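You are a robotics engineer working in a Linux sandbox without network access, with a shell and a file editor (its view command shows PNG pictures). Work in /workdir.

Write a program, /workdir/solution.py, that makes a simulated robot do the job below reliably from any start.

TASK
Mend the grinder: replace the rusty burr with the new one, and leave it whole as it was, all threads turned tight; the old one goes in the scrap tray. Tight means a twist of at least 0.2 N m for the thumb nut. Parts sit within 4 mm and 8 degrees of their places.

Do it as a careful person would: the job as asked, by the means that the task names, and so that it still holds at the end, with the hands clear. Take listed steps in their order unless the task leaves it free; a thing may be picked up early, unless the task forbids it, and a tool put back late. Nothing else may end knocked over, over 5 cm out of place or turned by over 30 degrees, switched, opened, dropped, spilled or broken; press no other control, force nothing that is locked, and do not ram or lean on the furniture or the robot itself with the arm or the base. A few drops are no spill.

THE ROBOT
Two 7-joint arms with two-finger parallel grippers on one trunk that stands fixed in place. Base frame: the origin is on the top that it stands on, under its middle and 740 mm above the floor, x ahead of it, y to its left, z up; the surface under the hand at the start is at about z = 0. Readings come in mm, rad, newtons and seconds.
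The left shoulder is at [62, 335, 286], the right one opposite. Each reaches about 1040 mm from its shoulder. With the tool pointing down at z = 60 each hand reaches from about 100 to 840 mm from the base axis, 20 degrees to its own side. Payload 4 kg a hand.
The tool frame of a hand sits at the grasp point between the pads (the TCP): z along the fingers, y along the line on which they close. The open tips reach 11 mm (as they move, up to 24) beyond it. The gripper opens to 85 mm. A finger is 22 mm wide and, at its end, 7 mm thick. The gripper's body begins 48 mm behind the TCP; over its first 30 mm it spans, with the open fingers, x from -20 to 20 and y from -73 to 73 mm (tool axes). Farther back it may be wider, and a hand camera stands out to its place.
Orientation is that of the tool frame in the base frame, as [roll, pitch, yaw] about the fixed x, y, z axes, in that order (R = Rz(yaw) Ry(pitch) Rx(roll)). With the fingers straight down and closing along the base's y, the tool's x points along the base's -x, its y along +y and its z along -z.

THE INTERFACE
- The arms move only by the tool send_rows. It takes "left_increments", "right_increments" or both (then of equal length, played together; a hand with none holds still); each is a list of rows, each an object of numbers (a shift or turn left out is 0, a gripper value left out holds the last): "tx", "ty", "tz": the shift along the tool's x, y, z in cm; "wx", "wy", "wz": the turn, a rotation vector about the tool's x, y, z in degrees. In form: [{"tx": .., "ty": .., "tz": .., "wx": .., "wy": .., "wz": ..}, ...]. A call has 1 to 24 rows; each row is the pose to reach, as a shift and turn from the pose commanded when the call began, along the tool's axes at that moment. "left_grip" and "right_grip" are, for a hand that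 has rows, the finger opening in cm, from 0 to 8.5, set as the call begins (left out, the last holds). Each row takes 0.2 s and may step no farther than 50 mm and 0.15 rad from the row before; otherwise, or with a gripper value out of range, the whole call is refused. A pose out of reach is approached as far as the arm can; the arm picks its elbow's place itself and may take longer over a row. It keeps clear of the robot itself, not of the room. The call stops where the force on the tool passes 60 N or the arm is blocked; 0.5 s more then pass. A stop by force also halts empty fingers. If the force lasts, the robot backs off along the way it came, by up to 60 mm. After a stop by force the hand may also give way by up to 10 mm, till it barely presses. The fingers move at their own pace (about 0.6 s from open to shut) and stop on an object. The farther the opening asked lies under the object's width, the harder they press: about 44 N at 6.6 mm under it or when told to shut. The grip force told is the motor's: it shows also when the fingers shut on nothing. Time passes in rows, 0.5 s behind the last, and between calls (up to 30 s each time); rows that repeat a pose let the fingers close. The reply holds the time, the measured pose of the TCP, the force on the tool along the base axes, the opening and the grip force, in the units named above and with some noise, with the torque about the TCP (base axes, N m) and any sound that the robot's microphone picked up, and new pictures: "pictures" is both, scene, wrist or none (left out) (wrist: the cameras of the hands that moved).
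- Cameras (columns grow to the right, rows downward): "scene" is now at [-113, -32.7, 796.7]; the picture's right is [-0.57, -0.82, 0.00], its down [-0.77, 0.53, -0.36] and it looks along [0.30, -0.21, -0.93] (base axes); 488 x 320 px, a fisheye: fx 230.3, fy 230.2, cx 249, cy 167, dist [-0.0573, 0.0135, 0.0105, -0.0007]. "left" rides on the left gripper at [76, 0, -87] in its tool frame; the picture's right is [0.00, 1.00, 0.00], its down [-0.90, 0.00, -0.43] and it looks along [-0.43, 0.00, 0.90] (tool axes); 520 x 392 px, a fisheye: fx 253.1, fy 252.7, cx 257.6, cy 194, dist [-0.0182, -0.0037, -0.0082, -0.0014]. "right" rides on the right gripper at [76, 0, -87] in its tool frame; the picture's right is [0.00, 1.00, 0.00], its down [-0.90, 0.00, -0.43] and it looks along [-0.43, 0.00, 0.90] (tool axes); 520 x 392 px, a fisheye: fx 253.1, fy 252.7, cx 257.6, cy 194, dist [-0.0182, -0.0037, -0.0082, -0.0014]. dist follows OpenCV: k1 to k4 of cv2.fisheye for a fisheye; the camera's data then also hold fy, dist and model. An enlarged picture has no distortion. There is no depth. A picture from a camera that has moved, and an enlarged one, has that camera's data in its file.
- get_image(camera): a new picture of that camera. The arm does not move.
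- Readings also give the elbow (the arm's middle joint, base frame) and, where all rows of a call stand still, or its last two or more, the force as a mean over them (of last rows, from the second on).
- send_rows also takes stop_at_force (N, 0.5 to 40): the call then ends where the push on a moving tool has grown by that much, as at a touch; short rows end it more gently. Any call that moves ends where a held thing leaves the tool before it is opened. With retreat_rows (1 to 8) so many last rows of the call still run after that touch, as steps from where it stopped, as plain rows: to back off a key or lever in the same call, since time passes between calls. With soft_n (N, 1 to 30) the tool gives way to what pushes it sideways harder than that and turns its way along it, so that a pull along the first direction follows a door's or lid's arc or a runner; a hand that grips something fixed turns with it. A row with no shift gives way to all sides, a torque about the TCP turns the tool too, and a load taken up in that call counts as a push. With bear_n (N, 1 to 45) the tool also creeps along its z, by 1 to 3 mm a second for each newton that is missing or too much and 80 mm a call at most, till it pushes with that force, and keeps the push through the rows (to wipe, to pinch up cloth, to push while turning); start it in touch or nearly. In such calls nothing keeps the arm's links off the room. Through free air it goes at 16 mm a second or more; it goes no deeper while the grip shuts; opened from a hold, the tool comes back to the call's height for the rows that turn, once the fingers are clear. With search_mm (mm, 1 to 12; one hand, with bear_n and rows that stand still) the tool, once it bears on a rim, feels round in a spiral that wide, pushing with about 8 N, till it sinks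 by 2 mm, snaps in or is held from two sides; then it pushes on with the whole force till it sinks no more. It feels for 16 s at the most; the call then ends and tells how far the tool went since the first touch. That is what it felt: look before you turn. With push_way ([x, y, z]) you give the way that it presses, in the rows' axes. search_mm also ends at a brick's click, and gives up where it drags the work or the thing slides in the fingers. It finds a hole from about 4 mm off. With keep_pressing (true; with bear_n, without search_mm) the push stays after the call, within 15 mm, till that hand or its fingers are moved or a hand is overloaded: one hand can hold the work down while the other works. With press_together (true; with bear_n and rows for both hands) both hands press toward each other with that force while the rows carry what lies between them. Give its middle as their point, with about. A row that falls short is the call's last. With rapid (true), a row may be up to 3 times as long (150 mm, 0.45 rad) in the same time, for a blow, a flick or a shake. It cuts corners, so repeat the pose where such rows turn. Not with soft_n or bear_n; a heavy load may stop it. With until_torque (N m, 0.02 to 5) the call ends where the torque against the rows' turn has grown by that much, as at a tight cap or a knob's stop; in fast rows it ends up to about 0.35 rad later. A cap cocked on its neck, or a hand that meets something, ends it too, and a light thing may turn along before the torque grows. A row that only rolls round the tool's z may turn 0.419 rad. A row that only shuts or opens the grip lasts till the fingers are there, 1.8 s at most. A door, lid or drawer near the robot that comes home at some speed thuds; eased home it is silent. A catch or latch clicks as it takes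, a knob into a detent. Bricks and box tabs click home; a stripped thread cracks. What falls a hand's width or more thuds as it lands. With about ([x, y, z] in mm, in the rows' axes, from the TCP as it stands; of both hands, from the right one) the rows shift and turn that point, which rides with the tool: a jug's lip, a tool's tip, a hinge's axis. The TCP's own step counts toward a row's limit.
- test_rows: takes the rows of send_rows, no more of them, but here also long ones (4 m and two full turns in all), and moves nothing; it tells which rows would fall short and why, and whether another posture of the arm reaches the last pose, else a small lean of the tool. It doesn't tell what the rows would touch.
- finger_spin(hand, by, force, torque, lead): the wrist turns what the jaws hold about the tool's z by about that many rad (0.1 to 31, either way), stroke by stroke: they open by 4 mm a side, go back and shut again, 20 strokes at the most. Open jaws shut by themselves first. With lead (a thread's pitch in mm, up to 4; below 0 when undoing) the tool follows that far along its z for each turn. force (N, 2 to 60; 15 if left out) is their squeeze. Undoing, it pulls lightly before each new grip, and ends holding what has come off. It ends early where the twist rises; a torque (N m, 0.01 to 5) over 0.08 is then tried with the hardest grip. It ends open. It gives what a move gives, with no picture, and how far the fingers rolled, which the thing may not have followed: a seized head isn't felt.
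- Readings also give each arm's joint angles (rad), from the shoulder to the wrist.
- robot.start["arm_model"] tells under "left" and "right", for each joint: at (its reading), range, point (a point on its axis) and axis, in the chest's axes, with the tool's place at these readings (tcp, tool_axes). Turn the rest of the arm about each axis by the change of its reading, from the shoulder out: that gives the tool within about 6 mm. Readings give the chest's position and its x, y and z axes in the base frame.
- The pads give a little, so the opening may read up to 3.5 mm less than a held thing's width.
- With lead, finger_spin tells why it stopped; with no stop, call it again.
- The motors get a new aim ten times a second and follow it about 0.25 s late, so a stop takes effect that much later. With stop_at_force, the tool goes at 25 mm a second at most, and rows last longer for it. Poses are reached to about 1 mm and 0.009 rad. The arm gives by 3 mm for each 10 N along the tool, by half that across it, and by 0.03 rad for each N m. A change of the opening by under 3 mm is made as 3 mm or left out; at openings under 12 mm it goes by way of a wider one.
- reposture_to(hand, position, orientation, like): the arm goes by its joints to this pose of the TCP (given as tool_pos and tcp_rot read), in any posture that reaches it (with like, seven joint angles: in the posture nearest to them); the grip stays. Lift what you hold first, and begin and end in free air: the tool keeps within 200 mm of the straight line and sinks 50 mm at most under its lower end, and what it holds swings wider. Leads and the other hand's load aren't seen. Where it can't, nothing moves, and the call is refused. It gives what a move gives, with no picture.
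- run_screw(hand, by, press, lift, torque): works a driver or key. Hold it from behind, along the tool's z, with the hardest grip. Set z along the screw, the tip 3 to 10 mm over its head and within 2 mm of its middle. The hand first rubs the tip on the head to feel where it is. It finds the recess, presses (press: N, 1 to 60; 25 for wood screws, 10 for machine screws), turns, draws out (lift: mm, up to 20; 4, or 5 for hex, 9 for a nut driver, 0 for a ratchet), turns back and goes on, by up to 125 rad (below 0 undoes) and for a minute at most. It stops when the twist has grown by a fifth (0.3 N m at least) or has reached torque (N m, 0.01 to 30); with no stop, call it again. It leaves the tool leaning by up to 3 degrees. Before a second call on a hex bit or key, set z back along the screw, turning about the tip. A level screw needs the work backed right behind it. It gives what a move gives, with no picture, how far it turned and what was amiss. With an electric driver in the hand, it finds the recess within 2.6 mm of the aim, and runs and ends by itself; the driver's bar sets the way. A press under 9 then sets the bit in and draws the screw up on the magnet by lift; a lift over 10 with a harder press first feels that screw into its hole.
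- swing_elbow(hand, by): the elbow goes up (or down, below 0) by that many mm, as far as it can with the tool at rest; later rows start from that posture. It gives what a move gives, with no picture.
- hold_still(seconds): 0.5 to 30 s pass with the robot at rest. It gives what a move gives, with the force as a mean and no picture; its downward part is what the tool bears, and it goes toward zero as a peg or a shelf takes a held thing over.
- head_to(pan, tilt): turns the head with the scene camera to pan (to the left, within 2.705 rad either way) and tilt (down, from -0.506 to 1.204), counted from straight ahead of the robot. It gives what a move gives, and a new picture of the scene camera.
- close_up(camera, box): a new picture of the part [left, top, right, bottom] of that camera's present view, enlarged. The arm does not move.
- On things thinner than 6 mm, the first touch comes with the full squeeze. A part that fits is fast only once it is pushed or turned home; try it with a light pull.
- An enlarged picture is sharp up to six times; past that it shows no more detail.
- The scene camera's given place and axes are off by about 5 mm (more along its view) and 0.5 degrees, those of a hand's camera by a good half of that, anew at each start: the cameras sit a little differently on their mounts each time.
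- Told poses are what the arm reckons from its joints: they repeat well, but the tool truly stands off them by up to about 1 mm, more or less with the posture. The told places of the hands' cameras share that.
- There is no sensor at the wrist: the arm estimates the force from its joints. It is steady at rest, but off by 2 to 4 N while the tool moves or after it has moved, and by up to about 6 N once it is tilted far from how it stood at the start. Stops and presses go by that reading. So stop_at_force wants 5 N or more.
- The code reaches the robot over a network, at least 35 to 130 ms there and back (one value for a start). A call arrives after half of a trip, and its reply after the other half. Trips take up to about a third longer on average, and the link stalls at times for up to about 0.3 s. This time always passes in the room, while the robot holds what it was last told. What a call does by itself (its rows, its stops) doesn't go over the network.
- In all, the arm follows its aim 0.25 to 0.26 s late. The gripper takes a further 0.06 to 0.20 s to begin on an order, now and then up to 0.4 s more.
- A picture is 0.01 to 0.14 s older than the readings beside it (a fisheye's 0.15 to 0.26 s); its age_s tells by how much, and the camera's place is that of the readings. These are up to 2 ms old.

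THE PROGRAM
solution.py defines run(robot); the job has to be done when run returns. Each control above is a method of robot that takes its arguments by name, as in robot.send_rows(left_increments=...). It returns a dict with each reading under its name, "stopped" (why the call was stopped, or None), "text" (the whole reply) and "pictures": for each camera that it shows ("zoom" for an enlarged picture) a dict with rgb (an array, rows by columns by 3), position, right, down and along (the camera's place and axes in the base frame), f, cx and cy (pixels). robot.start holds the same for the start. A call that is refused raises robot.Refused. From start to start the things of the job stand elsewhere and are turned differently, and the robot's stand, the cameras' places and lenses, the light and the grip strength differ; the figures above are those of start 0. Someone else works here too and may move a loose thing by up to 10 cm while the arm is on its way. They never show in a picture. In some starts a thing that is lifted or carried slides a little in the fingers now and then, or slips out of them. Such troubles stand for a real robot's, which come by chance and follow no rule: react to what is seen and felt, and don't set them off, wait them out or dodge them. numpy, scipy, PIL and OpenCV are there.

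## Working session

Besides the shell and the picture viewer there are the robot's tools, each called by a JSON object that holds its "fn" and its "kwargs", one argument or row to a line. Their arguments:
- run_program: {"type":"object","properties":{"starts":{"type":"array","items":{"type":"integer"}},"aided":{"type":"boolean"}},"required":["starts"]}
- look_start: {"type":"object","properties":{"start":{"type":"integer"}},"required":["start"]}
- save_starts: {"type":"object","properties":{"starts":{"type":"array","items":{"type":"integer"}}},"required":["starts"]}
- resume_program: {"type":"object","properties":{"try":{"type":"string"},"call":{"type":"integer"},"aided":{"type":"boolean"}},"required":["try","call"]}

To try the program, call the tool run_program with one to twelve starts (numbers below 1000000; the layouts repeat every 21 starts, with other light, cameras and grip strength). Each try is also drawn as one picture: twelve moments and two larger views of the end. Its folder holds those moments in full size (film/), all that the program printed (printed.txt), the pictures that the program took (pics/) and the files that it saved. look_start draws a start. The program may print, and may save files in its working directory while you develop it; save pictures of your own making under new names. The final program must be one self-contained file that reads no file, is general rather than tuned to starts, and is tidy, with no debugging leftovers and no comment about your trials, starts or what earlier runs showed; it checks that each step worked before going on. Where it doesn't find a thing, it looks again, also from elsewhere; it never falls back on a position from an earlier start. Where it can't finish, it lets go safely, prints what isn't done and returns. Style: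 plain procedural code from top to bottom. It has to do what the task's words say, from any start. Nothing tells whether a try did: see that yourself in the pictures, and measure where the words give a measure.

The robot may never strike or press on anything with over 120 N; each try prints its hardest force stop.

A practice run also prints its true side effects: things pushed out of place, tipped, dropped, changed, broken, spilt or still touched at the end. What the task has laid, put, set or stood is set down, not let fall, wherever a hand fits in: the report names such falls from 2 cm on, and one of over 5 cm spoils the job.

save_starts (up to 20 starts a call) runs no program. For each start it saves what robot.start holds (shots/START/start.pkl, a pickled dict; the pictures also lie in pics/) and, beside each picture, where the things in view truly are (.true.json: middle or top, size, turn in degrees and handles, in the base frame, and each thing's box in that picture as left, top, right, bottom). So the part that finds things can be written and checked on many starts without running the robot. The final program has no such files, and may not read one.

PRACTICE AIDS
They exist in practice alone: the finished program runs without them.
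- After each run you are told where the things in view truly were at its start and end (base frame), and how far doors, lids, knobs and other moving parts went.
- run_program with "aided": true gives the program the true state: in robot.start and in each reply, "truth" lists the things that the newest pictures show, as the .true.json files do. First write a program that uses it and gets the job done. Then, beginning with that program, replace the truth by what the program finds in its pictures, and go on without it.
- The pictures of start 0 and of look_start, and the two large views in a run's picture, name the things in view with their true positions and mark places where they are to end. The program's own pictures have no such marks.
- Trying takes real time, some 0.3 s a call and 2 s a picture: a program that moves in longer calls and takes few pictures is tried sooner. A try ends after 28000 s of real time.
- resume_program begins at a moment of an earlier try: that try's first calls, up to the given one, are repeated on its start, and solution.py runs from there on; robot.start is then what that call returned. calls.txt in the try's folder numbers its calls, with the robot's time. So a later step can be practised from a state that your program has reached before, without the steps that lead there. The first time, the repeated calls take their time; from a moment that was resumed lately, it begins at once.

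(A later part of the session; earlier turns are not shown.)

View /workdir/runs/050_start314/film.png

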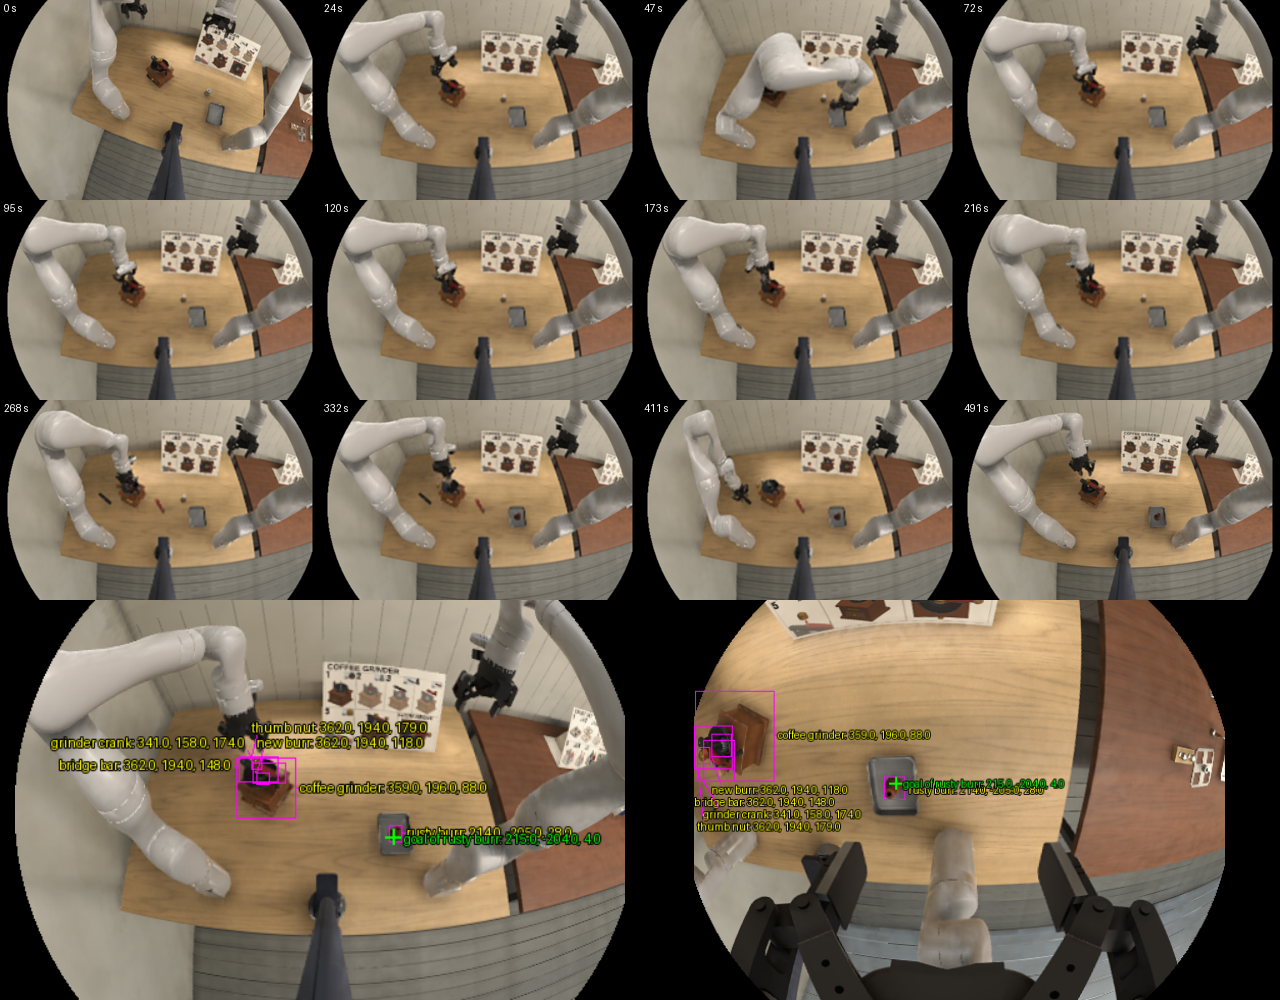

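```bash
cd /workdir; head -60 runs/050_start314/log.txt | cut -c1-230; cat dev/odd.sh
```

```text
 314.7 #205  bring(new burr,shaft)
 314.7 #207    plan(new burr,shaft) -> shaft w22 lean 0 twist -5 grip [0.0, 0.0, 54.7]
 317.7 #210      fit new burr left[210] q=0.51 e=0.51 c=0.29 [384.9, 52.6, 0.0] h30 t0.0 [true d[-0.1, 0.6, 0.0] h43 t0]
 326.5 #215      feel True aim [384.9, 52.6, 84.7] off [0.14, 0.03, 0.1] F [0.7, -1.5, -0.3]
 326.5 #215    pick(new burr,22) -> True w=22.1 N=49.4
 326.5 #215    insert()
 329.7 #219      fit body left[218, 219] q=0.66 e=0.66 c=0.93 [361.7, 194.6, 0.0] h-119 t0.0 [true d[2.7, -1.4, 0.0] h-119 t0]
 329.7 #220        fit new burr left[220] held q=0.62 e=0.62 c=0.51 [361.7, 194.4, 198.2] h51 t0.2 [true d[-0.4, 0.4, 0.2] h64 t0]
 329.7 #220      see_held() -> True in hand [1.17, -0.59, 54.54] tilt 0.4
 329.7 #220      MISS new burr [ 1.1 -3. ]
 332.3 #221        feel True aim [361.9, 191.4, 233.6] off [-0.38, 0.18, -0.35] F [0.3, -0.7, 1.0]
 333.1 #222        feel True aim [362.1, 191.3, 233.6] off [-0.44, 0.2, 0.15] F [0.3, -0.9, 1.0]
 333.1 #222      steer() -> err [-0.18, 0.08, 0.15] bias [0.26, -0.12] ang 0.30
 334.6 #223      * send_rows [362.1, 190.9, 229.6] F [0.7, -0.9, 0.8] w 22.1 ["stopped in row 5 (left hand): the force on the tool changed by as much as was asked; the commanded pose now lies on the row's line, as far along as the
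 334.6 #223      feel False aim [362.1, 191.3, 145.6] off [-0.04, -0.4, 84.05] F [0.7, -0.9, 0.8]
 346.4 #224      * send_rows [360.9, 194.2, 150.0] F [0.9, -1.5, 0.0] w 22.1 ['the left tool went since the first touch: [-1.8, 2.8, -66.1]']
 346.4 #225        fit new burr left[225] held q=0.65 e=0.65 c=1.00 [361.0, 193.9, 95.5] h51 t1.0 [true d[-0.5, -0.1, -0.5] h64 t1]
 346.4 #225      see_held() -> True in hand [-0.04, -0.18, 54.47] tilt 1.3
 350.6 #230      fit body left[229, 230] q=0.62 e=0.62 c=0.91 [361.6, 194.3, 0.0] h-119 t0.0 [true d[2.6, -1.7, 0.0] h-119 t0]
 350.6 #231      fit new burr left[231] q=0.61 e=0.61 c=1.00 [361.5, 194.0, 94.6] h53 t0.1 [true d[-0.4, -0.1, 0.6] h64 t0]
 350.6 #231    insert() -> True
 350.6 #231  bring(bar,shaft)
 350.6 #233    plan(bar,shaft) -> shaft w22 lean 0 twist 40 grip [-0.0, -0.0, 25.2]
 356.9 #236      fit bar left[236] q=0.83 e=0.83 c=0.91 [350.8, 400.1, 0.0] h-127 t0.0 [true d[-0.2, 0.1, 0.0] h-127 t0]
 365.0 #242    pick(bar,22) -> False w=34.7 N=0.0
 365.0 #244    plan(bar,shaft) -> shaft w22 lean 0 twist 40 grip [-0.0, -0.0, 25.2]
 367.4 #247      fit bar left[247] q=0.20 e=0.20 c=0.57 [314.3, 439.1, 0.0] h-125 t0.0 [true d[23.3, 29.1, 0.0] h-128 t0]
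 367.4 #247      search(bar)
 367.4 #247        lose(bar) -> [351.0, 400.0, 0.0]
 375.0 #254        fit bar left[254] q=0.77 e=0.77 c=0.91 [290.8, 409.9, -0.0] h52 t0.0 [true d[-0.2, -0.1, -0.0] h-128 t0]
 379.4 #257        fit bar left[257] q=0.79 e=0.79 c=0.90 [290.7, 409.5, 0.0] h-128 t0.0 [true d[-0.3, -0.5, 0.0] h-128 t0]
 379.4 #257      FOUND bar rel [-71.0, 216.0, 5.0] [290.7, 409.5, 0.0] h-128 t0.0 [true d[-0.3, -0.5, 0.0] h-128 t0]
 379.4 #257    pick(bar,22) -> False w=85.1 N=0.0
 379.4 #259    plan(bar,shaft) -> shaft w22 lean 15 twist 33 grip [-5.9, -0.0, 27.4]
 385.3 #262      swing [272.0, 325.0, 648.9] -> [240.0, 378.1, 663.0] None
 385.3 #263      fit bar left[263] q=0.79 e=0.79 c=0.93 [290.6, 409.7, 0.0] h-128 t0.0 [true d[-0.4, -0.3, 0.0] h-128 t0]
 393.9 #268      feel True aim [294.2, 414.3, 57.4] off [1.16, 0.5, -0.43] F [0.4, 0.1, -1.3]
 393.9 #268    pick(bar,22) -> True w=22.1 N=50.2
 393.9 #268    insert()
 393.9 #268      set_down(table)
 396.4 #271          fit bar left[271] held q=0.87 e=0.87 c=0.88 [351.1, 399.1, 44.4] h-127 t0.5 [true d[0.1, -0.9, 0.4] h-127 t0]
 396.4 #271        see_held() -> True in hand [0.35, 0.42, 27.19] tilt 15.3
 400.4 #273        * send_rows [354.2, 405.6, 26.4] F [-0.6, -1.0, 1.1] w 22.1 ["stopped in row 9 (left hand): the force on the tool changed by as much as was asked; the commanded pose now lies on the row's line, as far along as t
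 400.4 #273        feel False aim [353.7, 405.8, 23.3] off [0.49, -0.18, 3.09] F [-0.6, -1.0, 1.1]
 403.9 #277        fit bar left[277] q=0.81 e=0.81 c=0.93 [350.4, 400.0, 0.0] h-127 t0.0 [true d[-0.6, -1.0, 0.0] h-127 t0]
 403.9 #277    insert() -> False
 403.9 #279    plan(bar,shaft) -> shaft w22 lean 0 twist 40 grip [-0.0, -0.0, 25.2]
 406.7 #282      fit bar left[282] q=0.83 e=0.83 c=0.92 [350.3, 400.2, 0.0] h-127 t0.0 [true d[-0.7, -0.8, 0.0] h-127 t0]
 414.6 #287      feel True aim [350.3, 400.2, 55.2] off [0.15, -0.15, -0.4] F [0.6, -1.3, -1.0]
 414.6 #287    pick(bar,22) -> True w=22.1 N=40.0
 414.6 #287    insert()
 418.2 #291      fit body left[290, 291] q=0.69 e=0.69 c=0.82 [361.9, 194.2, 0.0] h-119 t0.0 [true d[2.9, -1.8, 0.0] h-119 t0]
 418.2 #292        fit bar left[292] held q=0.68 e=0.68 c=0.96 [362.3, 193.8, 197.5] h-119 t0.4 [true d[0.4, -0.2, -0.5] h-119 t0]
 418.2 #292      see_held() -> True in hand [0.17, 0.37, 25.51] tilt 0.3
 418.2 #292      MISS bar [ 0.7 -1.9]
 420.8 #293        feel True aim [362.2, 192.3, 204.5] off [0.21, 0.24, -0.71] F [0.7, -0.4, 0.7]
 420.8 #293      steer() -> err [0.21, 0.24, -0.71] bias [0.0, 0.0] ang 0.06
 424.1 #294      * send_rows [362.4, 192.3, 177.8] F [-0.8, -0.3, 1.9] w 22.1 ["stopped in row 14 (left hand): the force on the tool changed by as much as was asked; the commanded pose now lies on the row's line, as far along as t
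 424.1 #294      feel False aim [362.2, 192.3, 165.5] off [0.21, 0.04, 12.29] F [-0.8, -0.3, 1.9]
 428.4 #295      * send_rows [362.1, 193.3, 168.5] F [0.5, -0.6, 1.7] w 22.1 ['the left tool went since the first touch: [0.0, 0.7, -9.0]', 'stopped in row 3 (left hand): it sank and bears again, or is held from two sides; the com
#!/bin/sh
# unusual events of runs
for d in "$@"; do echo "== $d $(grep -c unreachable $d/log.txt) unreach, $(grep -c 'steer()' $d/log.txt) steers, $(grep -c reposture $d/log.txt) repost, $(tail -1 $d/log.txt)"
grep -E "CHAOS|FOUND|-> False|-> None|dig_out|Traceback|Error|plan.*(lean [1-9][0-9]|w(39|24|18|10|9|23) |shaft. -> table)|\* send_rows" $d/log.txt | grep -vE "changed by as much|^.*insert.. -> False|feel False" | sed -E 's/; the commanded.*//; s/send_rows//; s/ +/ /g; s/^ *[0-9.]+ //; s/F \[[^]]*\] //; s/stopped in row (.*) \(left hand\):/r\1/; s/ grip \[.*//; s/(FOUND.*rel \[[^]]*\]) \[[^]]*\]/\1/; s/\.0([],])/\1/g' | cut -c1-130 | head -${N:-14}; done
```

```bash
cd /workdir; cat src/a_geometry.py src/b_shapes.py src/c_vision.py
```

```text
"""Replace the rusty burr of a hand coffee grinder with the new one.

Things are found by fitting the edges of simple solid models to camera pictures.
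Poses are 4 x 4 matrices in the base frame; lengths are in mm and angles in degrees.
"""
from types import SimpleNamespace

import cv2
import numpy as np
from numpy.linalg import inv, norm
from scipy.spatial import ConvexHull
from scipy.spatial.transform import Rotation

S = SimpleNamespace()  # what is known of the robot and the table


# ---------------------------------------------------------------- poses

def shift(x=0.0, y=0.0, z=0.0):
    T = np.eye(4)
    T[:3, 3] = x, y, z
    return T


def turn(axis, degrees):
    T = np.eye(4)
    c, s = np.cos(np.radians(degrees)), np.sin(np.radians(degrees))
    i, j = {"x": (1, 2), "y": (2, 0), "z": (0, 1)}[axis]
    T[i, i], T[i, j], T[j, i], T[j, j] = c, -s, s, c
    return T


def nudge(step):
    """The motion given by a shift and a rotation vector in radians."""
    T = shift(*step[:3])
    T[:3, :3] = Rotation.from_rotvec(step[3:]).as_matrix()
    return T


def apply(T, points):
    return np.asarray(points, float) @ T[:3, :3].T + T[:3, 3]


def unit(vectors):
    return vectors / np.maximum(norm(vectors, axis=-1, keepdims=True), 1e-9)


def wrap(degrees):
    return (degrees + 180) % 360 - 180


def heading(T):
    """The turn about the vertical, for things and for hands alike."""
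    return np.degrees(np.arctan2(-T[0, 1], T[1, 1]))


def tilt(T):
    return np.degrees(np.arccos(np.clip(T[2, 2], -1, 1)))


def gap(A, B):
    """The distance and the angle between two poses."""
    cosine = (np.trace(A[:3, :3].T @ B[:3, :3]) - 1) / 2
    return norm(A[:3, 3] - B[:3, 3]), np.degrees(np.arccos(np.clip(cosine, -1, 1)))


def blend(A, B, share):
    between = Rotation.from_matrix(A[:3, :3].T @ B[:3, :3]).as_rotvec()
    return shift(*(B[:3, 3] - A[:3, 3]) * share) @ A @ nudge(np.r_[0, 0, 0, between * share])


def grid(*axes):
    return np.stack(np.meshgrid(*axes, indexing="ij"), -1).reshape(-1, len(axes))


def thinned(items, count):
    return items[np.linspace(0, len(items) - 1, min(count, len(items))).astype(int)]


# ---------------------------------------------------------------- models of the things
# A solid is a convex stack of level polygons; a loop is one polygon on a face.

def lathe(profile, corners=32, x=0.0):
    angles = np.arange(corners) * 2 * np.pi / corners
    return np.array([[(x + r * np.cos(a), r * np.sin(a), z) for a in angles] for r, z in profile])


def prism(half, low, high):
    corners = list(half) + [(x, -y) for x, y in half[::-1]]
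    return np.array([[(x, y, z) for x, y in corners] for z in (low, high)], float)


def block(x, y, low, high, cut=0.0):
    return prism([(x, y - cut), (x - cut, y), (cut - x, y), (-x, y - cut)] if cut else [(x, y), (-x, y)], low, high)


def circle(radius, z, x=0.0, facing=1):
    return lathe([(radius, z)], 48 if radius > 20 else 24, x)[0], facing


def walls(outer, thickness):
    """The hollow of a solid, as one slab for each of its sides."""
    inner = outer - thickness * unit(outer * [1, 1, 0])
    count = outer.shape[1]
    return [np.stack([outer[:, i], outer[:, (i + 1) % count], inner[:, (i + 1) % count], inner[:, i]], 1)
            for i in range(count)]


def faces(solid):
    """The bounding planes of a solid, and its edges as (start, end, normal, normal)."""
    count = solid.shape[1]
    onward = np.roll(solid, -1, 1)
    sides = unit(np.cross(onward[1:] - solid[:-1], solid[1:] - onward[:-1]))
    normals = np.concatenate([np.tile([0, 0, -1], (1, count, 1)), sides, np.tile([0, 0, 1], (1, count, 1))])
    level = np.concatenate([solid, onward, normals[:-1], normals[1:]], 2)
    rising = np.concatenate([solid[:-1], solid[1:], sides, np.roll(sides, 1, 1)], 2)
    planes = np.dstack([sides, -(sides * solid[:-1]).sum(2)]).reshape(-1, 4)
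    caps = [(0, 0, -1, solid[0, 0, 2]), (0, 0, 1, -solid[-1, 0, 2])]
    return np.vstack([planes, caps]), np.vstack([level.reshape(-1, 12), rising.reshape(-1, 12)])


def skin(solid, spacing):
    """Points spread evenly over a solid, each followed by its normal."""
    hull = ConvexHull(solid.reshape(-1, 3))
    a, b, c = hull.points[hull.simplices].transpose(1, 0, 2)
    areas = np.cumsum(norm(np.cross(b - a, c - a), axis=1)) / 2
    facet = np.searchsorted(areas, np.arange(0, areas[-1], spacing ** 2))
    u, v = np.random.default_rng(0).random((2, len(facet), 1))
    points = a[facet] + np.sqrt(u) * (b[facet] - a[facet] + v * (c[facet] - b[facet]))
    return np.hstack([points, hull.equations[facet, :3]])


def shape(spacing, drawn, plain=(), loops=()):
    """A model from (solid, colour) pairs whose edges are drawn or plain, and from loops."""
    solids = list(drawn) + list(plain)
    edges = [faces(solid)[1] for solid, _ in drawn]
    edges += [np.hstack([loop, np.roll(loop, -1, 0), np.tile([0, 0, facing], (len(loop), 2))]) for loop, facing in loops]
    edges = np.vstack(edges)
    counts = np.ceil(norm(edges[:, 3:6] - edges[:, :3], axis=1) / spacing).astype(int)
    along = np.concatenate([(np.arange(count) + 0.5) / count for count in counts])[:, None]
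    start, end, first, second = np.split(np.repeat(edges, counts, 0), 4, 1)
    bend = (first * second).sum(1)
    skins = [skin(solid, 2 * spacing) for solid, _ in solids]
    corners = np.vstack([solid.reshape(-1, 3) for solid, _ in solids])
    middle = (corners.min(0) + corners.max(0)) / 2
    return SimpleNamespace(
        points=start + (end - start) * along, tangents=unit(end - start), normals=np.stack([first, second]),
        sharp=(bend < 0.8) | (bend == 1), planes=[faces(solid)[0] for solid, _ in solids], skin=np.vstack(skins),
        colours=np.repeat([COLOURS.index(colour) for _, colour in solids], [len(points) for points in skins]),
        corners=corners, middle=middle, radius=norm(corners - middle, axis=1).max())


def burr_shape(colour):
    cone, hub = lathe([(19.5, 0), (19.5, 5.6), (11, 21.2)], 24), lathe([(11, 21.2), (11, 48)])
    return shape(1.2, [(cone, colour), (hub, colour)], loops=[circle(5.6, 48), circle(5.6, 0, facing=-1)])


def body_shape():
    box = [block(65, 65, 0, 8), block(55, 55, 8, 78), block(63, 63, 78, 83.4)]
    posts = [lathe([(5.5, 84), (7.9, 143)], 24, x) for x in (-56, 56)]
    pins = [lathe([(3.5, 143), (3.5, 150), (2.25, 152)], 16, x) for x in (-56, 56)]
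    shaft = [lathe([(5, 94), (5, 152)], 24), block(3.5, 3.5, 152, 160.7), lathe([(3.1, 160.7), (3.1, 174), (2.1, 176)], 16)]
    hopper = walls(lathe([(30, 94), (53, 123.7)], 16), 3) + [lathe([(30, 84), (30, 93.9)], 16)]
    drawn = [(solid, "brown") for solid in box] + [(solid, "dark") for solid in posts] + [(solid, "steel") for solid in pins + shaft]
    return shape(2.0, drawn, [(solid, "dark") for solid in hopper], [circle(53, 124), circle(26, 94)])


def tray_shape():
    rim = block(65, 50, 4, 25, 5)
    return shape(3.0, [], [(solid, "grey") for solid in walls(rim, 3) + [block(65, 50, 0, 4, 5)]],
                 [(rim[1], 1), (block(62, 47, 4, 25, 4)[1], 1)])


def leaflet_shape():
    board = np.array([block(210, 3, z, z)[0] + [0, y, 0] for y, z in ((-90, 0), (45, 265))])
    stand = np.array([block(200, half, z, z)[0] + [0, y, 0] for half, y, z in ((88, 8, 0), (3, 45, 255))])
    return shape(6.0, [(board, "odd")], [(stand, "odd")])


COLOURS = ["dark", "grey", "steel", "brown", "red", "brass", "odd", "wood"]  # odd is anything but bare table; wood tells nothing
SHAPES = {
    "body": body_shape(),
    "old burr": burr_shape("brown"),
    "new burr": burr_shape("steel"),
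    "bar": shape(1.5, [(block(66, 11, 0, 10, 5), "dark")],
                 loops=[circle(r, z, x, facing) for r, x in ((4.25, -56), (5.75, 0), (4.25, 56)) for z, facing in ((0, -1), (10, 1))]),
    "crank": shape(1.5, [(prism([(90, 6.9), (8, 10.95), (-6, 10.95), (-10.9, 6)], 0, 8.95), "red"),
                         (lathe([(5, 9), (11.8, 26), (12, 34), (6, 41)], 24, 83), "wood")],
                   loops=[(block(4.2, 4.2, z, z)[0], facing) for z, facing in ((0, -1), (9, 1))]),
    "nut": shape(1.0, [(lathe([(13, 0), (13, 15)], 12), "brass"), (lathe([(11, 15), (9, 20), (4, 22.3), (0.1, 23)], 24), "brass")],
                 loops=[circle(3, 0, facing=-1)]),
    "tray": tray_shape(),
    "leaflet": leaflet_shape(),
}


# ---------------------------------------------------------------- seeing

def camera_pose(picture):
    T = shift(*picture["position"])
    T[:3, :3] = Rotation.from_matrix(np.column_stack([picture[axis] for axis in ("right", "down", "along")])).as_matrix()
    return T


def tints(rgb):
    """Redness and yellowness of each pixel, whatever its brightness."""
    logs = np.log(rgb + np.float32(6))
    return logs[..., :2] - logs[..., 1:]


def make_view(picture, camera):
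    view = SimpleNamespace(eye=camera_pose(picture) @ S.mount[camera], camera=camera, focal=picture["f"],
                           centre=np.array([picture["cx"], picture["cy"]]) - 0.5, size=np.array(picture["rgb"].shape[1::-1]),
                           image=cv2.GaussianBlur(picture["rgb"].astype(np.float32), (0, 0), 1.0), fingers=[])
    if camera in HANDS:
        view.fingers = [(tool(camera), [faces(block(*size[:2], -size[2], size[2]) + centre)[0]
                                        for centre, size in hand_boxes(opening(camera))[:5]])]
    red, yellow = (tints(view.image) - S.table_tint[camera]).transpose(2, 0, 1)
    light = view.image[..., 1]
    grey = (red < -0.07) & (yellow < -0.14)
    view.colours = np.array([
        grey & (light < 150),
        grey & (light > 50),
        (red < 0.15) & (yellow < 0.1) & (red + yellow < -0.1),
        (red > 0.13) & (red < 0.75) & (yellow > -0.25) & (yellow < 0.4),
        (red > 0.1) & (yellow < red / 2 - 0.28),
        (yellow > 0.3) & (red < yellow),
        (abs(red) > 0.12) | (abs(yellow) > 0.17) | (light < 0.75 * cv2.medianBlur(light.astype(np.uint8), 51)),
    ], np.float32)
    return view


def project(view, points):
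    local = apply(inv(view.eye), points)
    return local[..., :2] / np.maximum(local[..., 2:], 1) * view.focal + view.centre


def pixel_size(view, point):
    return apply(inv(view.eye), point)[2] / view.focal


def middle(name, T=None):
    return apply(S.pose[name] if T is None else T, SHAPES[name].middle)


def members(name, T):
    """A thing at the pose T, together with the parts that sit on it."""
    riders = S.seated if name == "body" else {}
    return {name: T, **{part: T @ seat for part, seat in riders.items()}}


def in_sight(points, view, things):
    """Which points lie in the picture, with neither the fingers nor one of the things in front of them."""
    pixels = project(view, points)
    seen = ((pixels > 3) & (pixels < view.size - 4)).all(1)
    rays = unit(view.eye[:3, 3] - points)
    blockers = list(view.fingers)
    for name, T in things.items():
        if len(points) and norm(np.cross(middle(name, T) - points, rays), axis=1).min() < SHAPES[name].radius:
            blockers.append((T, SHAPES[name].planes))
    for T, solids in blockers:
        local, eye = apply(inv(T), points + 0.3 * rays), apply(inv(T), view.eye[:3, 3])
        for planes in solids:
            index = np.flatnonzero(seen)
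            near, far = local[index] @ planes[:, :3].T + planes[:, 3] + 0.03, planes[:, :3] @ eye + planes[:, 3]
            crossing = near / (near - far + 1e-12)
            through = np.where(near > 0, crossing, 0).max(1) < np.where(far > 0, crossing, 1).min(1)
            seen[index[through & ~((near > 0) & (far > 0)).any(1)]] = False
    return seen


def outline(group, view, count):
    """Points on the visible edges, each followed by the edge's direction."""
    found = []
    for name, T in group.items():
        model = SHAPES[name]
        first, second = (model.normals * (apply(inv(T), view.eye[:3, 3]) - model.points)).sum(2) > 0
        shown = (first != second) | (first & model.sharp)
        found.append(np.hstack([apply(T, model.points[shown]), model.tangents[shown] @ T[:3, :3].T]))
    found = thinned(np.vstack(found), count)
    return found[in_sight(found[:, :3], view, {**S.pose, **group})]


def surface(group, view, count):
    """Points on the visible faces, each followed by its colour."""
    found = []
    for name, T in group.items():
        model = SHAPES[name]
        shown = (model.skin[:, 3:] * unit(apply(inv(T), view.eye[:3, 3]) - model.skin[:, :3])).sum(1) > 0.35
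        shown &= model.colours != COLOURS.index("wood")
        found.append(np.column_stack([apply(T, model.skin[shown, :3]), model.colours[shown]]))
    found = thinned(np.vstack(found), count)
    return found[in_sight(found[:, :3], view, {**S.pose, **group})]


def probe(view, edges, reach):
    """Scan the picture across each model edge: the way across, and the offsets and weights of the edges met."""
    points, tangents = edges[:, :3], edges[:, 3:]
    across = unit(np.cross(tangents, points - view.eye[:3, 3]))
    along = unit(np.cross(across, points - view.eye[:3, 3]))
    pixel = pixel_size(view, points.mean(0))
    offsets = np.arange(-int(reach / pixel) - 4, int(reach / pixel) + 5) * pixel
    lines = points[:, None] + offsets[:, None] * across[:, None]
    scans = [cv2.remap(view.image, project(view, lines + side * pixel * along[:, None]).astype(np.float32), None,
                       cv2.INTER_LINEAR, borderMode=cv2.BORDER_REPLICATE) for side in (-1, 1)]
    scan = (scans[0] + scans[1]) / 2
    slope = norm(scan[:, 2:] - scan[:, :-2], axis=2)
    before, here, after = slope[:, :-2], slope[:, 1:-1], slope[:, 2:]
    peak = (here >= before) & (here > after)
    offsets = offsets[2:-2] + pixel * peak * (after - before) / np.maximum(4 * here - 2 * before - 2 * after, 1e-6)
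    contrast = np.maximum(here - 1.5 * norm(scans[1] - scans[0], axis=2)[:, 2:-2], 0) / (norm(scan[:, 2:-2], axis=2) + 50)
    return across, offsets, peak * contrast ** 2 / (contrast ** 2 + 0.04 ** 2), pixel


def fit(name, T, views, slack, reach=4.0, axes=np.eye(4), calibrate=False):
    """Move a model until its edges lie on those of the pictures.

    slack tells how freely it may shift along and turn about the given axes.
    With calibrate, the place of the camera on its hand is corrected too.
    """
    spread = np.r_[slack[:3], np.radians(slack[3:]), np.array([2, 2, 2, 0.005, 0.005, 0.005]) * (1 if calibrate else 1e-4)]
    total = np.zeros(12)
    for blur in np.geomspace(reach / 2, 0.12, 6):
        frame = shift(*middle(name, T) - axes[:3, 3]) @ axes
        scans = []
        for view in views:
            edges = outline(members(name, T), view, 700)
            if len(edges) > 10:
                across, offsets, weights, pixel = probe(view, edges, 3 * blur + 0.3)
                levers = [np.hstack([across @ F[:3, :3], np.cross(edges[:, :3] - F[:3, 3], across) @ F[:3, :3]]) for F in (frame, view.eye)]
                scans.append((np.hstack([levers[0], -levers[1]]), offsets, weights, max(blur, 0.7 * pixel)))
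        step = np.zeros(12)
        for _ in range(8):
            matrix, vector = np.diag(spread ** -2), -total / spread ** 2
            for levers, offsets, weights, width in scans:
                pulls = weights * np.exp(-0.5 * ((offsets - (levers @ step)[:, None]) / width) ** 2)
                support = pulls.sum(1) + 1e-9
                trust = support / (support + 0.3) / (2 * width) ** 2
                matrix += levers.T @ (levers * trust[:, None])
                vector += levers.T @ (trust * (pulls * offsets).sum(1) / support)
            step = np.linalg.solve(matrix, vector)
        total += step
        T = frame @ nudge(step[:6]) @ inv(frame) @ T
        if calibrate:
            S.mount[views[0].camera] = S.mount[views[0].camera] @ nudge(step[6:])
            for view in views:
                view.eye = view.eye @ nudge(step[6:])
    return T


def agreement(name, T, views):
    """The shares of a model's edges and of its faces that the pictures bear out."""
    met, coloured = [], []
    group = members(name, T)
    for view in views:
        edges, patches = outline(group, view, 700), surface(group, view, 400)
        if len(edges) > 30 and len(patches) > 10:
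            _, offsets, weights, pixel = probe(view, edges, 1.5)
            met.extend((weights * np.exp(-0.5 * (offsets / max(0.45, 1.2 * pixel)) ** 2)).max(1))
            u, v = np.round(project(view, patches[:, :3])).astype(int).T
            coloured.extend(view.colours[patches[:, 3].astype(int), v, u])
    return (np.mean(met), np.mean(coloured)) if met else (0.0, 0.0)


def quality(name, T, views):
    edges, colour = agreement(name, T, views)
    return edges * min(1.0, colour / (0.22 if name == "new burr" else 0.35))


def edge_maps(view, pixels):
    """For eight directions, how strong an edge runs that way within so many pixels."""
    image = cv2.GaussianBlur(view.image, (0, 0), max(0.3, pixels / 5))
    scale = max(1.0, pixels / 4) / (norm(image, axis=2) + 50)
    dx, dy = cv2.Sobel(image, -1, 1, 0) / 4, cv2.Sobel(image, -1, 0, 1) / 4
    disc = cv2.getStructuringElement(cv2.MORPH_ELLIPSE, (2 * int(pixels) + 1,) * 2)
    maps = []
    for angle in np.arange(8) * np.pi / 8:
        c, s = np.float32([np.cos(angle), np.sin(angle)])
        contrast = np.maximum(norm(dy * c - dx * s, axis=2) - 2 * norm(dx * c + dy * s, axis=2), 0) * scale
        maps.append(cv2.GaussianBlur(cv2.dilate(contrast ** 2 / (contrast ** 2 + 0.05 ** 2), disc), (0, 0), max(0.5, pixels / 2)))
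    return np.array(maps)


def best_guesses(name, poses, offsets, views, tolerance, count):
    """Try each pose at each offset against the pictures, and give the best of them; each pose may have its own offsets."""
    offsets = np.broadcast_to(offsets, (len(poses), *np.shape(offsets)[-2:]))
    scores = np.zeros(offsets.shape[:2])
    for view in views:
        maps = edge_maps(view, max(1.0, tolerance / pixel_size(view, middle(name, poses[0]))))
        framed = np.pad(np.concatenate([maps, 0.4 * view.colours]), ((0, 0), (1, 1), (1, 1)))
        for score, T, shifts in zip(scores, poses, offsets):
            group = members(name, T)
            edges, patches = outline(group, view, 200), surface(group, view, 80)
            du, dv = (project(view, edges[:, :3] + edges[:, 3:]) - project(view, edges[:, :3])).T
            ways = np.round(np.arctan2(dv, du) * 8 / np.pi) % 8
            for points, layers in ((edges, ways), (patches, 8 + patches[:, 3])):
                local, moves = apply(inv(view.eye), points[:, :3]), shifts @ view.eye[:3, :3]
                x, y, z = np.float32(local.T[:, None]) + np.float32(moves.T[:, :, None])
                u, v = (np.clip(side * (view.focal / z) + float(centre + 1.5), 0, size + 1).astype(int)
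                        for side, centre, size in zip((x, y), view.centre, view.size.tolist()))
                score += framed[layers.astype(int), v, u].sum(1) / (len(points) + 10)
    return [shift(*offsets[i, scores[i].argmax()]) @ poses[i] for i in np.argsort(-scores.max(1))[:count]]
```

```bash
cd /workdir; cat src/e_finding.py
```

```text
# ---------------------------------------------------------------- finding things

AREA = np.array([(0, -420), (760, 700)])  # the part of the table that is searched
SHAFT_TIP = 176
SYMMETRY = {"nut": 30, "old burr": 10, "new burr": 10, "bar": 180, "body": 180, "tray": 180, "crank": 360}
TELLTALE = {"nut": "brass", "old burr": "brown", "new burr": "odd", "bar": "dark", "body": "brown", "tray": "grey", "crank": "red"}
GOOD = {"nut": 0.5, "old burr": 0.37, "new burr": 0.37, "bar": 0.5, "body": 0.4, "tray": 0.4, "crank": 0.42, "leaflet": 0.55}
FALLEN = {  # the other ways in which a part may come to rest
    "nut": [turn("y", 90) @ turn("z", 15), turn("y", 122), turn("y", 153)],
    "old burr": [turn("y", 101), turn("y", 180)],
    "new burr": [turn("y", 101), turn("y", 180)],
    "bar": [turn("x", 90), turn("y", 15)],
    "crank": [turn("x", 80) @ turn("z", -3), turn("x", -80) @ turn("z", 3), turn("y", 200), turn("y", 15), turn("y", -15)],
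}
SIDES = ((-100, -70), (0, 30, -30), (100, 70))  # twists of the hand for views from three sides
ON_TABLE = (10, 10, 0.02, 0.01, 0.01, 10)  # how freely a fit may shift (mm) and turn (degrees)
ON_SHAFT = (0.3, 0.3, 4, 1, 1, 10)
IN_HAND = (6, 0.3, 6, 0.5, 10, 0.5)
LOOSE = (10, 10, 3, 8, 8, 10)
FROM_AFAR = (20, 20, 6, 0.3, 0.3, 10)


def look(camera, point, radius):
    """An enlarged picture of the ball round a point."""
    lens = S.lens[camera]
    eye = tool(camera) @ S.on_hand[camera] if camera in HANDS else camera_pose(lens)
    x, y, z = apply(inv(eye), point)
    off_axis = np.hypot(x, y) + 1e-9
    centre = np.array([x, y]) / off_axis * np.arctan2(off_axis, z) * lens["f"] + (lens["cx"], lens["cy"])
    half = np.clip(np.arcsin(min(radius / norm([x, y, z]), 1)) * lens["f"], 20, 160)
    size = np.array(lens["rgb"].shape[1::-1])
    centre = np.clip(centre, half, size - half)
    box = [int(value) for value in (*centre - half, *centre + half)]
    return make_view(S.robot.close_up(camera=camera, box=box)["pictures"]["zoom"], camera)


def resting(name, R, place, level=0.0):
    """A thing turned by R, with its middle over a place and its lowest point on a level."""
    x, y, _ = middle(name, R)
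    return shift(place[0] - x, place[1] - y, level - underside(name, R)) @ R


def spun(name, T, angle):
    """The pose turned about the vertical through the thing's middle."""
    centre = middle(name, T)
    return shift(*centre) @ turn("z", angle) @ shift(*-centre) @ T


def twin(name, T, like):
    """Of the poses that look the same as T, the one nearest to another."""
    twins = [T @ turn("z", angle) for angle in range(0, 360, SYMMETRY[name])]
    return min(twins, key=lambda P: gap(P, like)[1])


def underside(name, T):
    return apply(T, SHAPES[name].corners)[:, 2].min()


def above_body(height):
    return apply(S.pose["body"], [0, 0, height])


def on_table(places, margin=0.0):
    """Which places lie on the tabletop, this far from its edges and from the robot's posts."""
    flat = np.asarray(places)[..., :2]
    inside = (flat @ S.table[:, :2].T + S.table[:, 2] < -margin).all(-1)
    return inside & (norm(flat[..., None, :] - POSTS, axis=-1) > 60 + margin).all(-1)


def in_tray(point):
    return "tray" in S.pose and (abs(apply(inv(S.pose["tray"]), point)[:2]) < (60, 45)).all()


def floor_under(name, point):
    return 4.0 if name in FALLEN and in_tray(point) else 0.0


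def levelled(name, T):
    """A pose that is nearly upright on the table or in the tray, made exactly so."""
    if tilt(T) > 5 or T[2, 3] > 25:
        return T
    return resting(name, turn("z", heading(T)), middle(name, T), floor_under(name, middle(name, T)))


def on_shaft(name, T):
    return name in FALLEN and "body" in S.pose and tilt(T) < 25 and 85 < T[2, 3] < SHAFT_TIP - 2 \
        and norm(T[:2, 3] - S.pose["body"][:2, 3]) < 3


def slack_of(name, T, camera):
    if on_shaft(name, T):
        return ON_SHAFT
    if tilt(T) > 1 or T[2, 3] > 25:
        return LOOSE
    return ON_TABLE if camera in S.calibrated else FROM_AFAR


def keep(name, T):
    """Take T as the place of a thing; the grinder takes its parts along."""
    S.seated.pop(name, None)
    S.pose.update(members(name, T))
    if on_shaft(name, T):
        S.seated[name] = inv(S.pose["body"]) @ T


def doubt(name, T, views):
    """How much speaks against a fallen part at T: being sunk into something, or mostly hidden where it isn't expected."""
    if name not in S.last_seen or name == S.held or on_shaft(name, T) or views[0].camera not in S.calibrated:
        return 0.0
    local = apply(inv(T), cloud(name, "leaflet"))
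    depths = [-(local @ planes[:, :3].T + planes[:, 3]).max(1).min() for planes in SHAPES[name].planes]
    sunk = max(0, max(*depths, -underside(name, T)) - 2.5) / 10
    if name in S.pose and norm(middle(name, T) - middle(name)) < 3:
        return sunk
    others = {other: P for other, P in S.pose.items() if other != name}
    shown = max(in_sight(apply(T, thinned(SHAPES[name].skin[:, :3], 100)), view, others).mean() for view in views)
    return sunk + max(0, 0.6 - shown)


def best_fit(name, guesses, views, reach, slack=None, axes=np.eye(4)):
    """The best of the fits from several guesses, and its mark."""
    fits = [fit(name, T, views, slack or slack_of(name, T, views[0].camera), reach, axes) for T in guesses]
    marks = [quality(name, T, views) - doubt(name, T, views) for T in fits]
    return fits[int(np.argmax(marks))], max(marks)


def resting_guesses(name, views, place):
    """Likely poses round a place, for each way that the thing may rest there."""
    step, guesses = 1.5 + SHAPES[name].radius / 25, []
    span = np.arange(-11, 12) * step
    for R in [np.eye(4)] + (FALLEN[name] if name in S.last_seen else []):
        angles = range(0, 360 if name == "body" or tilt(R) else SYMMETRY[name], 10)
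        poses = [resting(name, turn("z", angle) @ R, place, floor_under(name, place)) for angle in angles]
        guesses += best_guesses(name, poses, grid(span, span, [0]), views, 0.7 * step, 2 if tilt(R) else 4)
    return guesses


def see(name):
    """Measure a thing from where the hand stands, near its supposed place; False if it isn't there."""
    T, camera = S.pose[name], S.hand
    if name in S.seated:
        T = shift(*S.pose["body"][:2, 3], T[2, 3]) @ turn("z", heading(T))
        views = [look(camera, middle(name), SHAPES[name].radius + 15)]
        offsets = grid([0], [0], np.arange(-10, 25, 2))
    else:
        T = levelled(name, T)
        views = [look(camera, middle(name), SHAPES[name].radius + 35)]
        offsets = grid(np.arange(-33, 34, 3), np.arange(-33, 34, 3), [0])
    if name == "body":
        views.append(look(camera, apply(T, [0, 0, 130]), 65))
    span = min(20, SYMMETRY[name] // 2) if tilt(T) < 20 else 30
    poses = [spun(name, T, angle) for angle in np.arange(-span, span + 1, 5)]
    guesses = best_guesses(name, poses, offsets, views[:1], 2.0, 2)
    if tilt(T) > 5 and underside(name, T) < 10:
        guesses += resting_guesses(name, views, middle(name))
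    found, mark = best_fit(name, [S.pose[name] if name in S.seated else T] + guesses, views, 3.0)
    if mark > GOOD[name]:
        keep(name, twin(name, levelled(name, found) if tilt(T) > 5 else found, T))
    return mark > GOOD[name]


def see_held():
    """Measure how the part sits in the fingers; False if it can't be made out."""
    name, hand = S.held, tool(S.hand)
    views = [look(S.hand, middle(name), SHAPES[name].radius + 14)]
    pads = hand @ shift(z=TIP - 5)
    poses = [pads @ turn("y", angle) @ inv(pads) @ S.pose[name] for angle in range(-40, 41, 8)]
    offsets = grid(np.arange(-12, 13, 2), [0], np.arange(-8, 15, 2)) @ hand[:3, :3].T
    guesses = best_guesses(name, poses, offsets, views, 1.3, 3)
    slack = IN_HAND[:5] + (10,) if name == "nut" else IN_HAND
    found, mark = best_fit(name, [S.pose[name]] + guesses, views, 2.5, slack, hand)
    if mark > GOOD[name]:
        S.pose[name], S.in_hand = found, inv(hand) @ found
    return mark > GOOD[name]


def go_to_view(point, height, twists):
    """Bring the hand's camera over a point, at the first of the twists that is free and in reach."""
    unwind()
    points, outward = obstacles(S.held), unit(np.subtract(point[:2], SHOULDER[S.hand]))
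    for aside, extra, lean in ((0, 0, 0), (0, 80, 0), (-70, 0, 0), (0, 0, -30), (110, 80, 0), (-170, 0, 30)):
        for angle in twists:
            T = twisted([*point[:2] + aside * outward, point[2] + height + extra], angle, lean)
            if clearance(T, 85, points) > 10 and reachable(T):
                return travel(T)
    return False


def see_from_above(name):
    top = apply(S.pose[name], SHAPES[name].corners)[:, 2].max()
    twists = sorted(range(-120, 121, 40), key=lambda angle: abs(angle - twist(S.aim)))
    return go_to_view([*middle(name)[:2], top], 100, twists) and see(name)


def blobs(name, view, count):
    """Places on the table where the picture shows a patch of the thing's size and colour."""
    model, colour, step = SHAPES[name], COLOURS.index(TELLTALE[name]), 4
    likeness = view.colours[colour].copy()
    known = [apply(T, SHAPES[other].corners) for other, T in S.pose.items() if other not in members(name, np.eye(4))
             and (other != "tray" or TELLTALE[name] in ("odd", "dark"))]
    for T, _ in view.fingers:
        known += [apply(T, centre + grid(*np.outer(size, (-1, 1)))) for centre, size in hand_boxes(opening(view.camera))[:5]]
    for corners in known:
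        hull = cv2.convexHull(np.clip(project(view, corners), -2000, 2000).astype(np.int32))
        cv2.fillConvexPoly(likeness, hull, 0)
        cv2.polylines(likeness, [hull], True, 0, 7)
    xs, ys = (np.arange(low, high, step) for low, high in AREA.T)
    places = grid(xs, ys, [min(model.middle[2], 45)]).reshape(len(xs), len(ys), 3)
    from_above = cv2.remap(likeness, project(view, places).astype(np.float32), None, cv2.INTER_LINEAR)
    width = np.sort(np.ptp(model.corners, axis=0))[1] / step
    response = cv2.GaussianBlur(from_above, (0, 0), width / 3) - 1.4 * cv2.GaussianBlur(from_above, (0, 0), 0.7 * width)
    response[~on_table(places)] = 0
    found = []
    while len(found) < count and response.max() > 0.04:
        found.append(places[np.unravel_index(response.argmax(), response.shape)])
        response[norm(places - found[-1], axis=2) < model.radius + 10] = 0
    return found


def spot_in(name, camera, wide):
    """Look closer at each likely patch of a wide picture, and give the poses that fit, the best first."""
    radius, found = SHAPES[name].radius, []
    places = blobs(name, wide, 4)
    if name in S.last_seen and "tray" in S.pose:
        places += [apply(S.pose["tray"], (x, 0, 10)) for x in (-25, 25)]
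    for place in places:
        views = [look(camera, place, 1.4 * radius + 20)]
        T, mark = best_fit(name, resting_guesses(name, views, place), views, 3 + radius / 12)
        if mark > 0.7 * GOOD[name] and on_table(middle(name, T)):
            found.append((levelled(name, T), mark))
            if mark > GOOD[name] + 0.15:
                break
    return [T for T, _ in sorted(found, key=lambda pair: -pair[1])]


def overview():
    park()
    return look("scene", [330, 0, 0], 480)


def foreground(view, depth):
    """The rows and columns in which a picture shows the stretch of table in front of the robot."""
    points = grid(range(100, depth, 10), range(-280, 281, 10), [0])
    return tuple(project(view, points[in_sight(points, view, {})]).astype(int).T[::-1])


def table_tint(camera):
    view = look(camera, [250, 0, 0], 330)
    tint = tints(view.image)[foreground(view, 400)]
    return np.median(tint[norm(tint - np.median(tint, 0), axis=1) < 0.12], 0)


def find_table(wide):
    """Outline the patches of bare top that reach in front of the robot; whatever lies beyond them counts as a wall."""
    covered = wide.colours[[COLOURS.index("odd"), COLOURS.index("steel")]].max(0)
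    bare = cv2.morphologyEx(1 - covered, cv2.MORPH_OPEN, np.ones((7, 7)))
    labels = cv2.connectedComponents(bare.astype(np.uint8))[1]
    pixels = np.argwhere(np.isin(labels, labels[foreground(wide, 650)]) & (labels > 0))[:, ::-1]
    rays = np.column_stack([(pixels - wide.centre) / wide.focal, np.ones(len(pixels))]) @ wide.eye[:3, :3].T
    hull = ConvexHull(wide.eye[:2, 3] - rays[:, :2] * wide.eye[2, 3] / rays[:, 2:])
    S.table = hull.equations
    for a, b in hull.points[hull.simplices]:
        S.fixtures.append(np.array([(*spot, z) for spot in np.linspace(a, b, int(norm(b - a) / 20) + 2) for z in range(0, 500, 25)]))


def find_leaflet(wide):
    """The leaflet stands with its face to the robot; it only has to be kept clear of."""
    places = grid(*(np.arange(low + 90, high, 130) for low, high in AREA.T))
    poses = [resting("leaflet", turn("z", angle), place) for place in places[places[:, 0] > 200] for angle in range(0, 360, 8)]
    poses = [T for T in poses if unit(T[:2, 3] - wide.eye[:2, 3]) @ T[:2, 1] > 0.2]
    span = np.arange(-65, 66, 10)
    T, mark = best_fit("leaflet", best_guesses("leaflet", poses, grid(span, span, [0]), [wide], 9, 6), [wide], 25)
    if mark > GOOD["leaflet"]:
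        keep("leaflet", levelled("leaflet", T))


def wide_views(near):
    """Wide pictures of the table: round a place, from the head, then all over."""
    stops = [(near, (0, 60, -60)), None, (near, (120, 80)), (near, (-120, -80))]
    stops += [(place, (0, 90, -90)) for place in grid((220, 500), (300, 30, -240, 570))]
    for stop in stops:
        if stop is None:
            yield "scene", overview()
        elif go_to_view([*stop[0][:2], 0], 340, stop[1]):
            yield S.hand, look(S.hand, [*stop[0][:2], 0], 400)


def search(name):
    """Find a thing that isn't where it was."""
    before = S.pose.get(name, S.last_seen.get(name))
    if name in FALLEN and name in S.pose:
        lose(name)
    if not S.held:
        grip(np.clip(opening(S.hand), 35, 85))
        move(raised(S.aim, max(0, SHAFT_TIP + TIP - S.aim[2, 3])))
        grip(85)
    near = (350, 0) if before is None else middle(name, before)[:2]
    by_grinder = name in S.last_seen and norm(near - S.pose["body"][:2, 3]) < 150
    if by_grinder:
        locate("body")
        if search_shaft(name, [look(S.hand, above_body(150), SHAPES[name].radius + 55)]):
            return
    for count, (camera, wide) in enumerate(wide_views(near)):
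        for T in spot_in(name, camera, wide):
            keep(name, T if before is None else twin(name, T, before))
            if see_from_above(name):
                return
            if name in FALLEN:
                del S.pose[name]
        if count == 0 and by_grinder:
            views = [look(S.hand, above_body(125), SHAPES[name].radius + 60)
                     for twists in SIDES if go_to_view(above_body(110), 175, twists)]
            if views and (search_shaft(name, views) or search_grinder(name, views)):
                return
    raise RuntimeError(f"the {name} could not be found")


def search_shaft(name, views):
    """Look for a part on the shaft, however high and however turned."""
    seat = S.pose["body"] @ S.seat[name]
    dips = (0, 8, -8, 16, -16) if name in ("bar", "crank") else (0,)
    poses = [seat @ turn("z", angle) @ turn("y", dip) for angle, dip in grid(range(0, SYMMETRY[name], 5), dips)]
    guesses = best_guesses(name, poses, grid([0], [0], np.arange(0, SHAFT_TIP - 2 - seat[2, 3], 2)), views, 1.5, 3)
    T, mark = best_fit(name, guesses, views, 3.0)
    if mark > GOOD[name]:
        keep(name, T)
    return mark > GOOD[name]


def any_way(name):
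    """Turns that cover all the ways in which a part may lie on something uneven."""
    if name in ("bar", "crank"):
        angles = grid(range(0, SYMMETRY[name], 10), range(-45, 46, 15), range(0, SYMMETRY[name], 45))
    else:
        angles = [(way, dip, 0) for dip in range(0, 181, 18) for way in np.arange(0, 360, 18 / max(np.sin(np.radians(dip)), 0.05))]
    return [turn("z", way) @ turn("y", dip) @ turn("x", roll) for way, dip, roll in angles]


def landings(name, poses, places):
    """For each pose, the offsets that move it by the places and lower it till it touches the grinder."""
    points, corner = cloud(name, *(("bar", "crank") if name == "nut" else ())), S.pose["body"][:2, 3] - 200
    cells = ((points[:, :2] - corner) / 2).astype(int)
    near = ((cells >= 0) & (cells < 200)).all(1)
    relief = np.zeros((200, 200), np.float32)
    np.maximum.at(relief, tuple(cells[near].T), points[near, 2])
    relief = cv2.morphologyEx(relief, cv2.MORPH_CLOSE, np.ones((5, 5)))
    for T in poses:
        skin = apply(T, thinned(SHAPES[name].skin[:, :3], 120))
        i, j = ((skin[:, :2] + places[:, None] - corner) / 2).astype(int).transpose(2, 0, 1)
        yield np.column_stack([places, (relief[i, j] - skin[:, 2]).max(1) - 1])


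def search_grinder(name, views):
    """Look for a part that lies on the grinder in whatever way."""
    step = 3 + SHAPES[name].radius / 30
    places = grid(*[np.arange(-75, 76, step)] * 2)
    poses = [shift(*above_body(200) - middle(name, R)) @ R for R in any_way(name)]
    offsets = list(landings(name, poses, places[norm(places, axis=1) < 80]))
    guesses = best_guesses(name, poses, offsets, views, 0.7 * step, 12)
    if SYMMETRY[name] < 90:
        poses = [shift(*middle(name, guesses[0]) - middle(name, T)) @ T for T in poses]
        guesses += best_guesses(name, poses, grid(*[np.arange(-7.5, 8, 1.5)] * 3), views, 1.0, 20)
    T, mark = best_fit(name, guesses, views, 4.0, (10, 10, 10, 15, 15, 15))
    if mark > 0.85 * GOOD[name]:
        keep(name, T)
    return mark > 0.85 * GOOD[name]


def locate(name):
    if name not in S.pose or not see_from_above(name):
        search(name)


def calibrate():
    """Find from three sides how the camera truly sits on the hand, and how the crank sits on the grinder."""
    views = []
    for twists in SIDES:
        if go_to_view(above_body(SHAFT_TIP), 80, twists) and see("body"):
            views += [look(S.hand, above_body(z), radius) for z, radius in ((90, 125), (150, 50))]
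    if len(views) < 6:
        return False
    T = resting("body", turn("z", heading(S.pose["body"])), above_body(130))
    T = fit("body", T, views, ON_TABLE, 6.0, calibrate=True)
    T = fit("body", T, views, ON_TABLE, 1.5, calibrate=True)
    if min(quality("body", T, [view]) for view in views[::2]) < GOOD["body"]:
        return False
    keep("body", T)
    S.calibrated.add(S.hand)
    return search_shaft("crank", views[::2])
```

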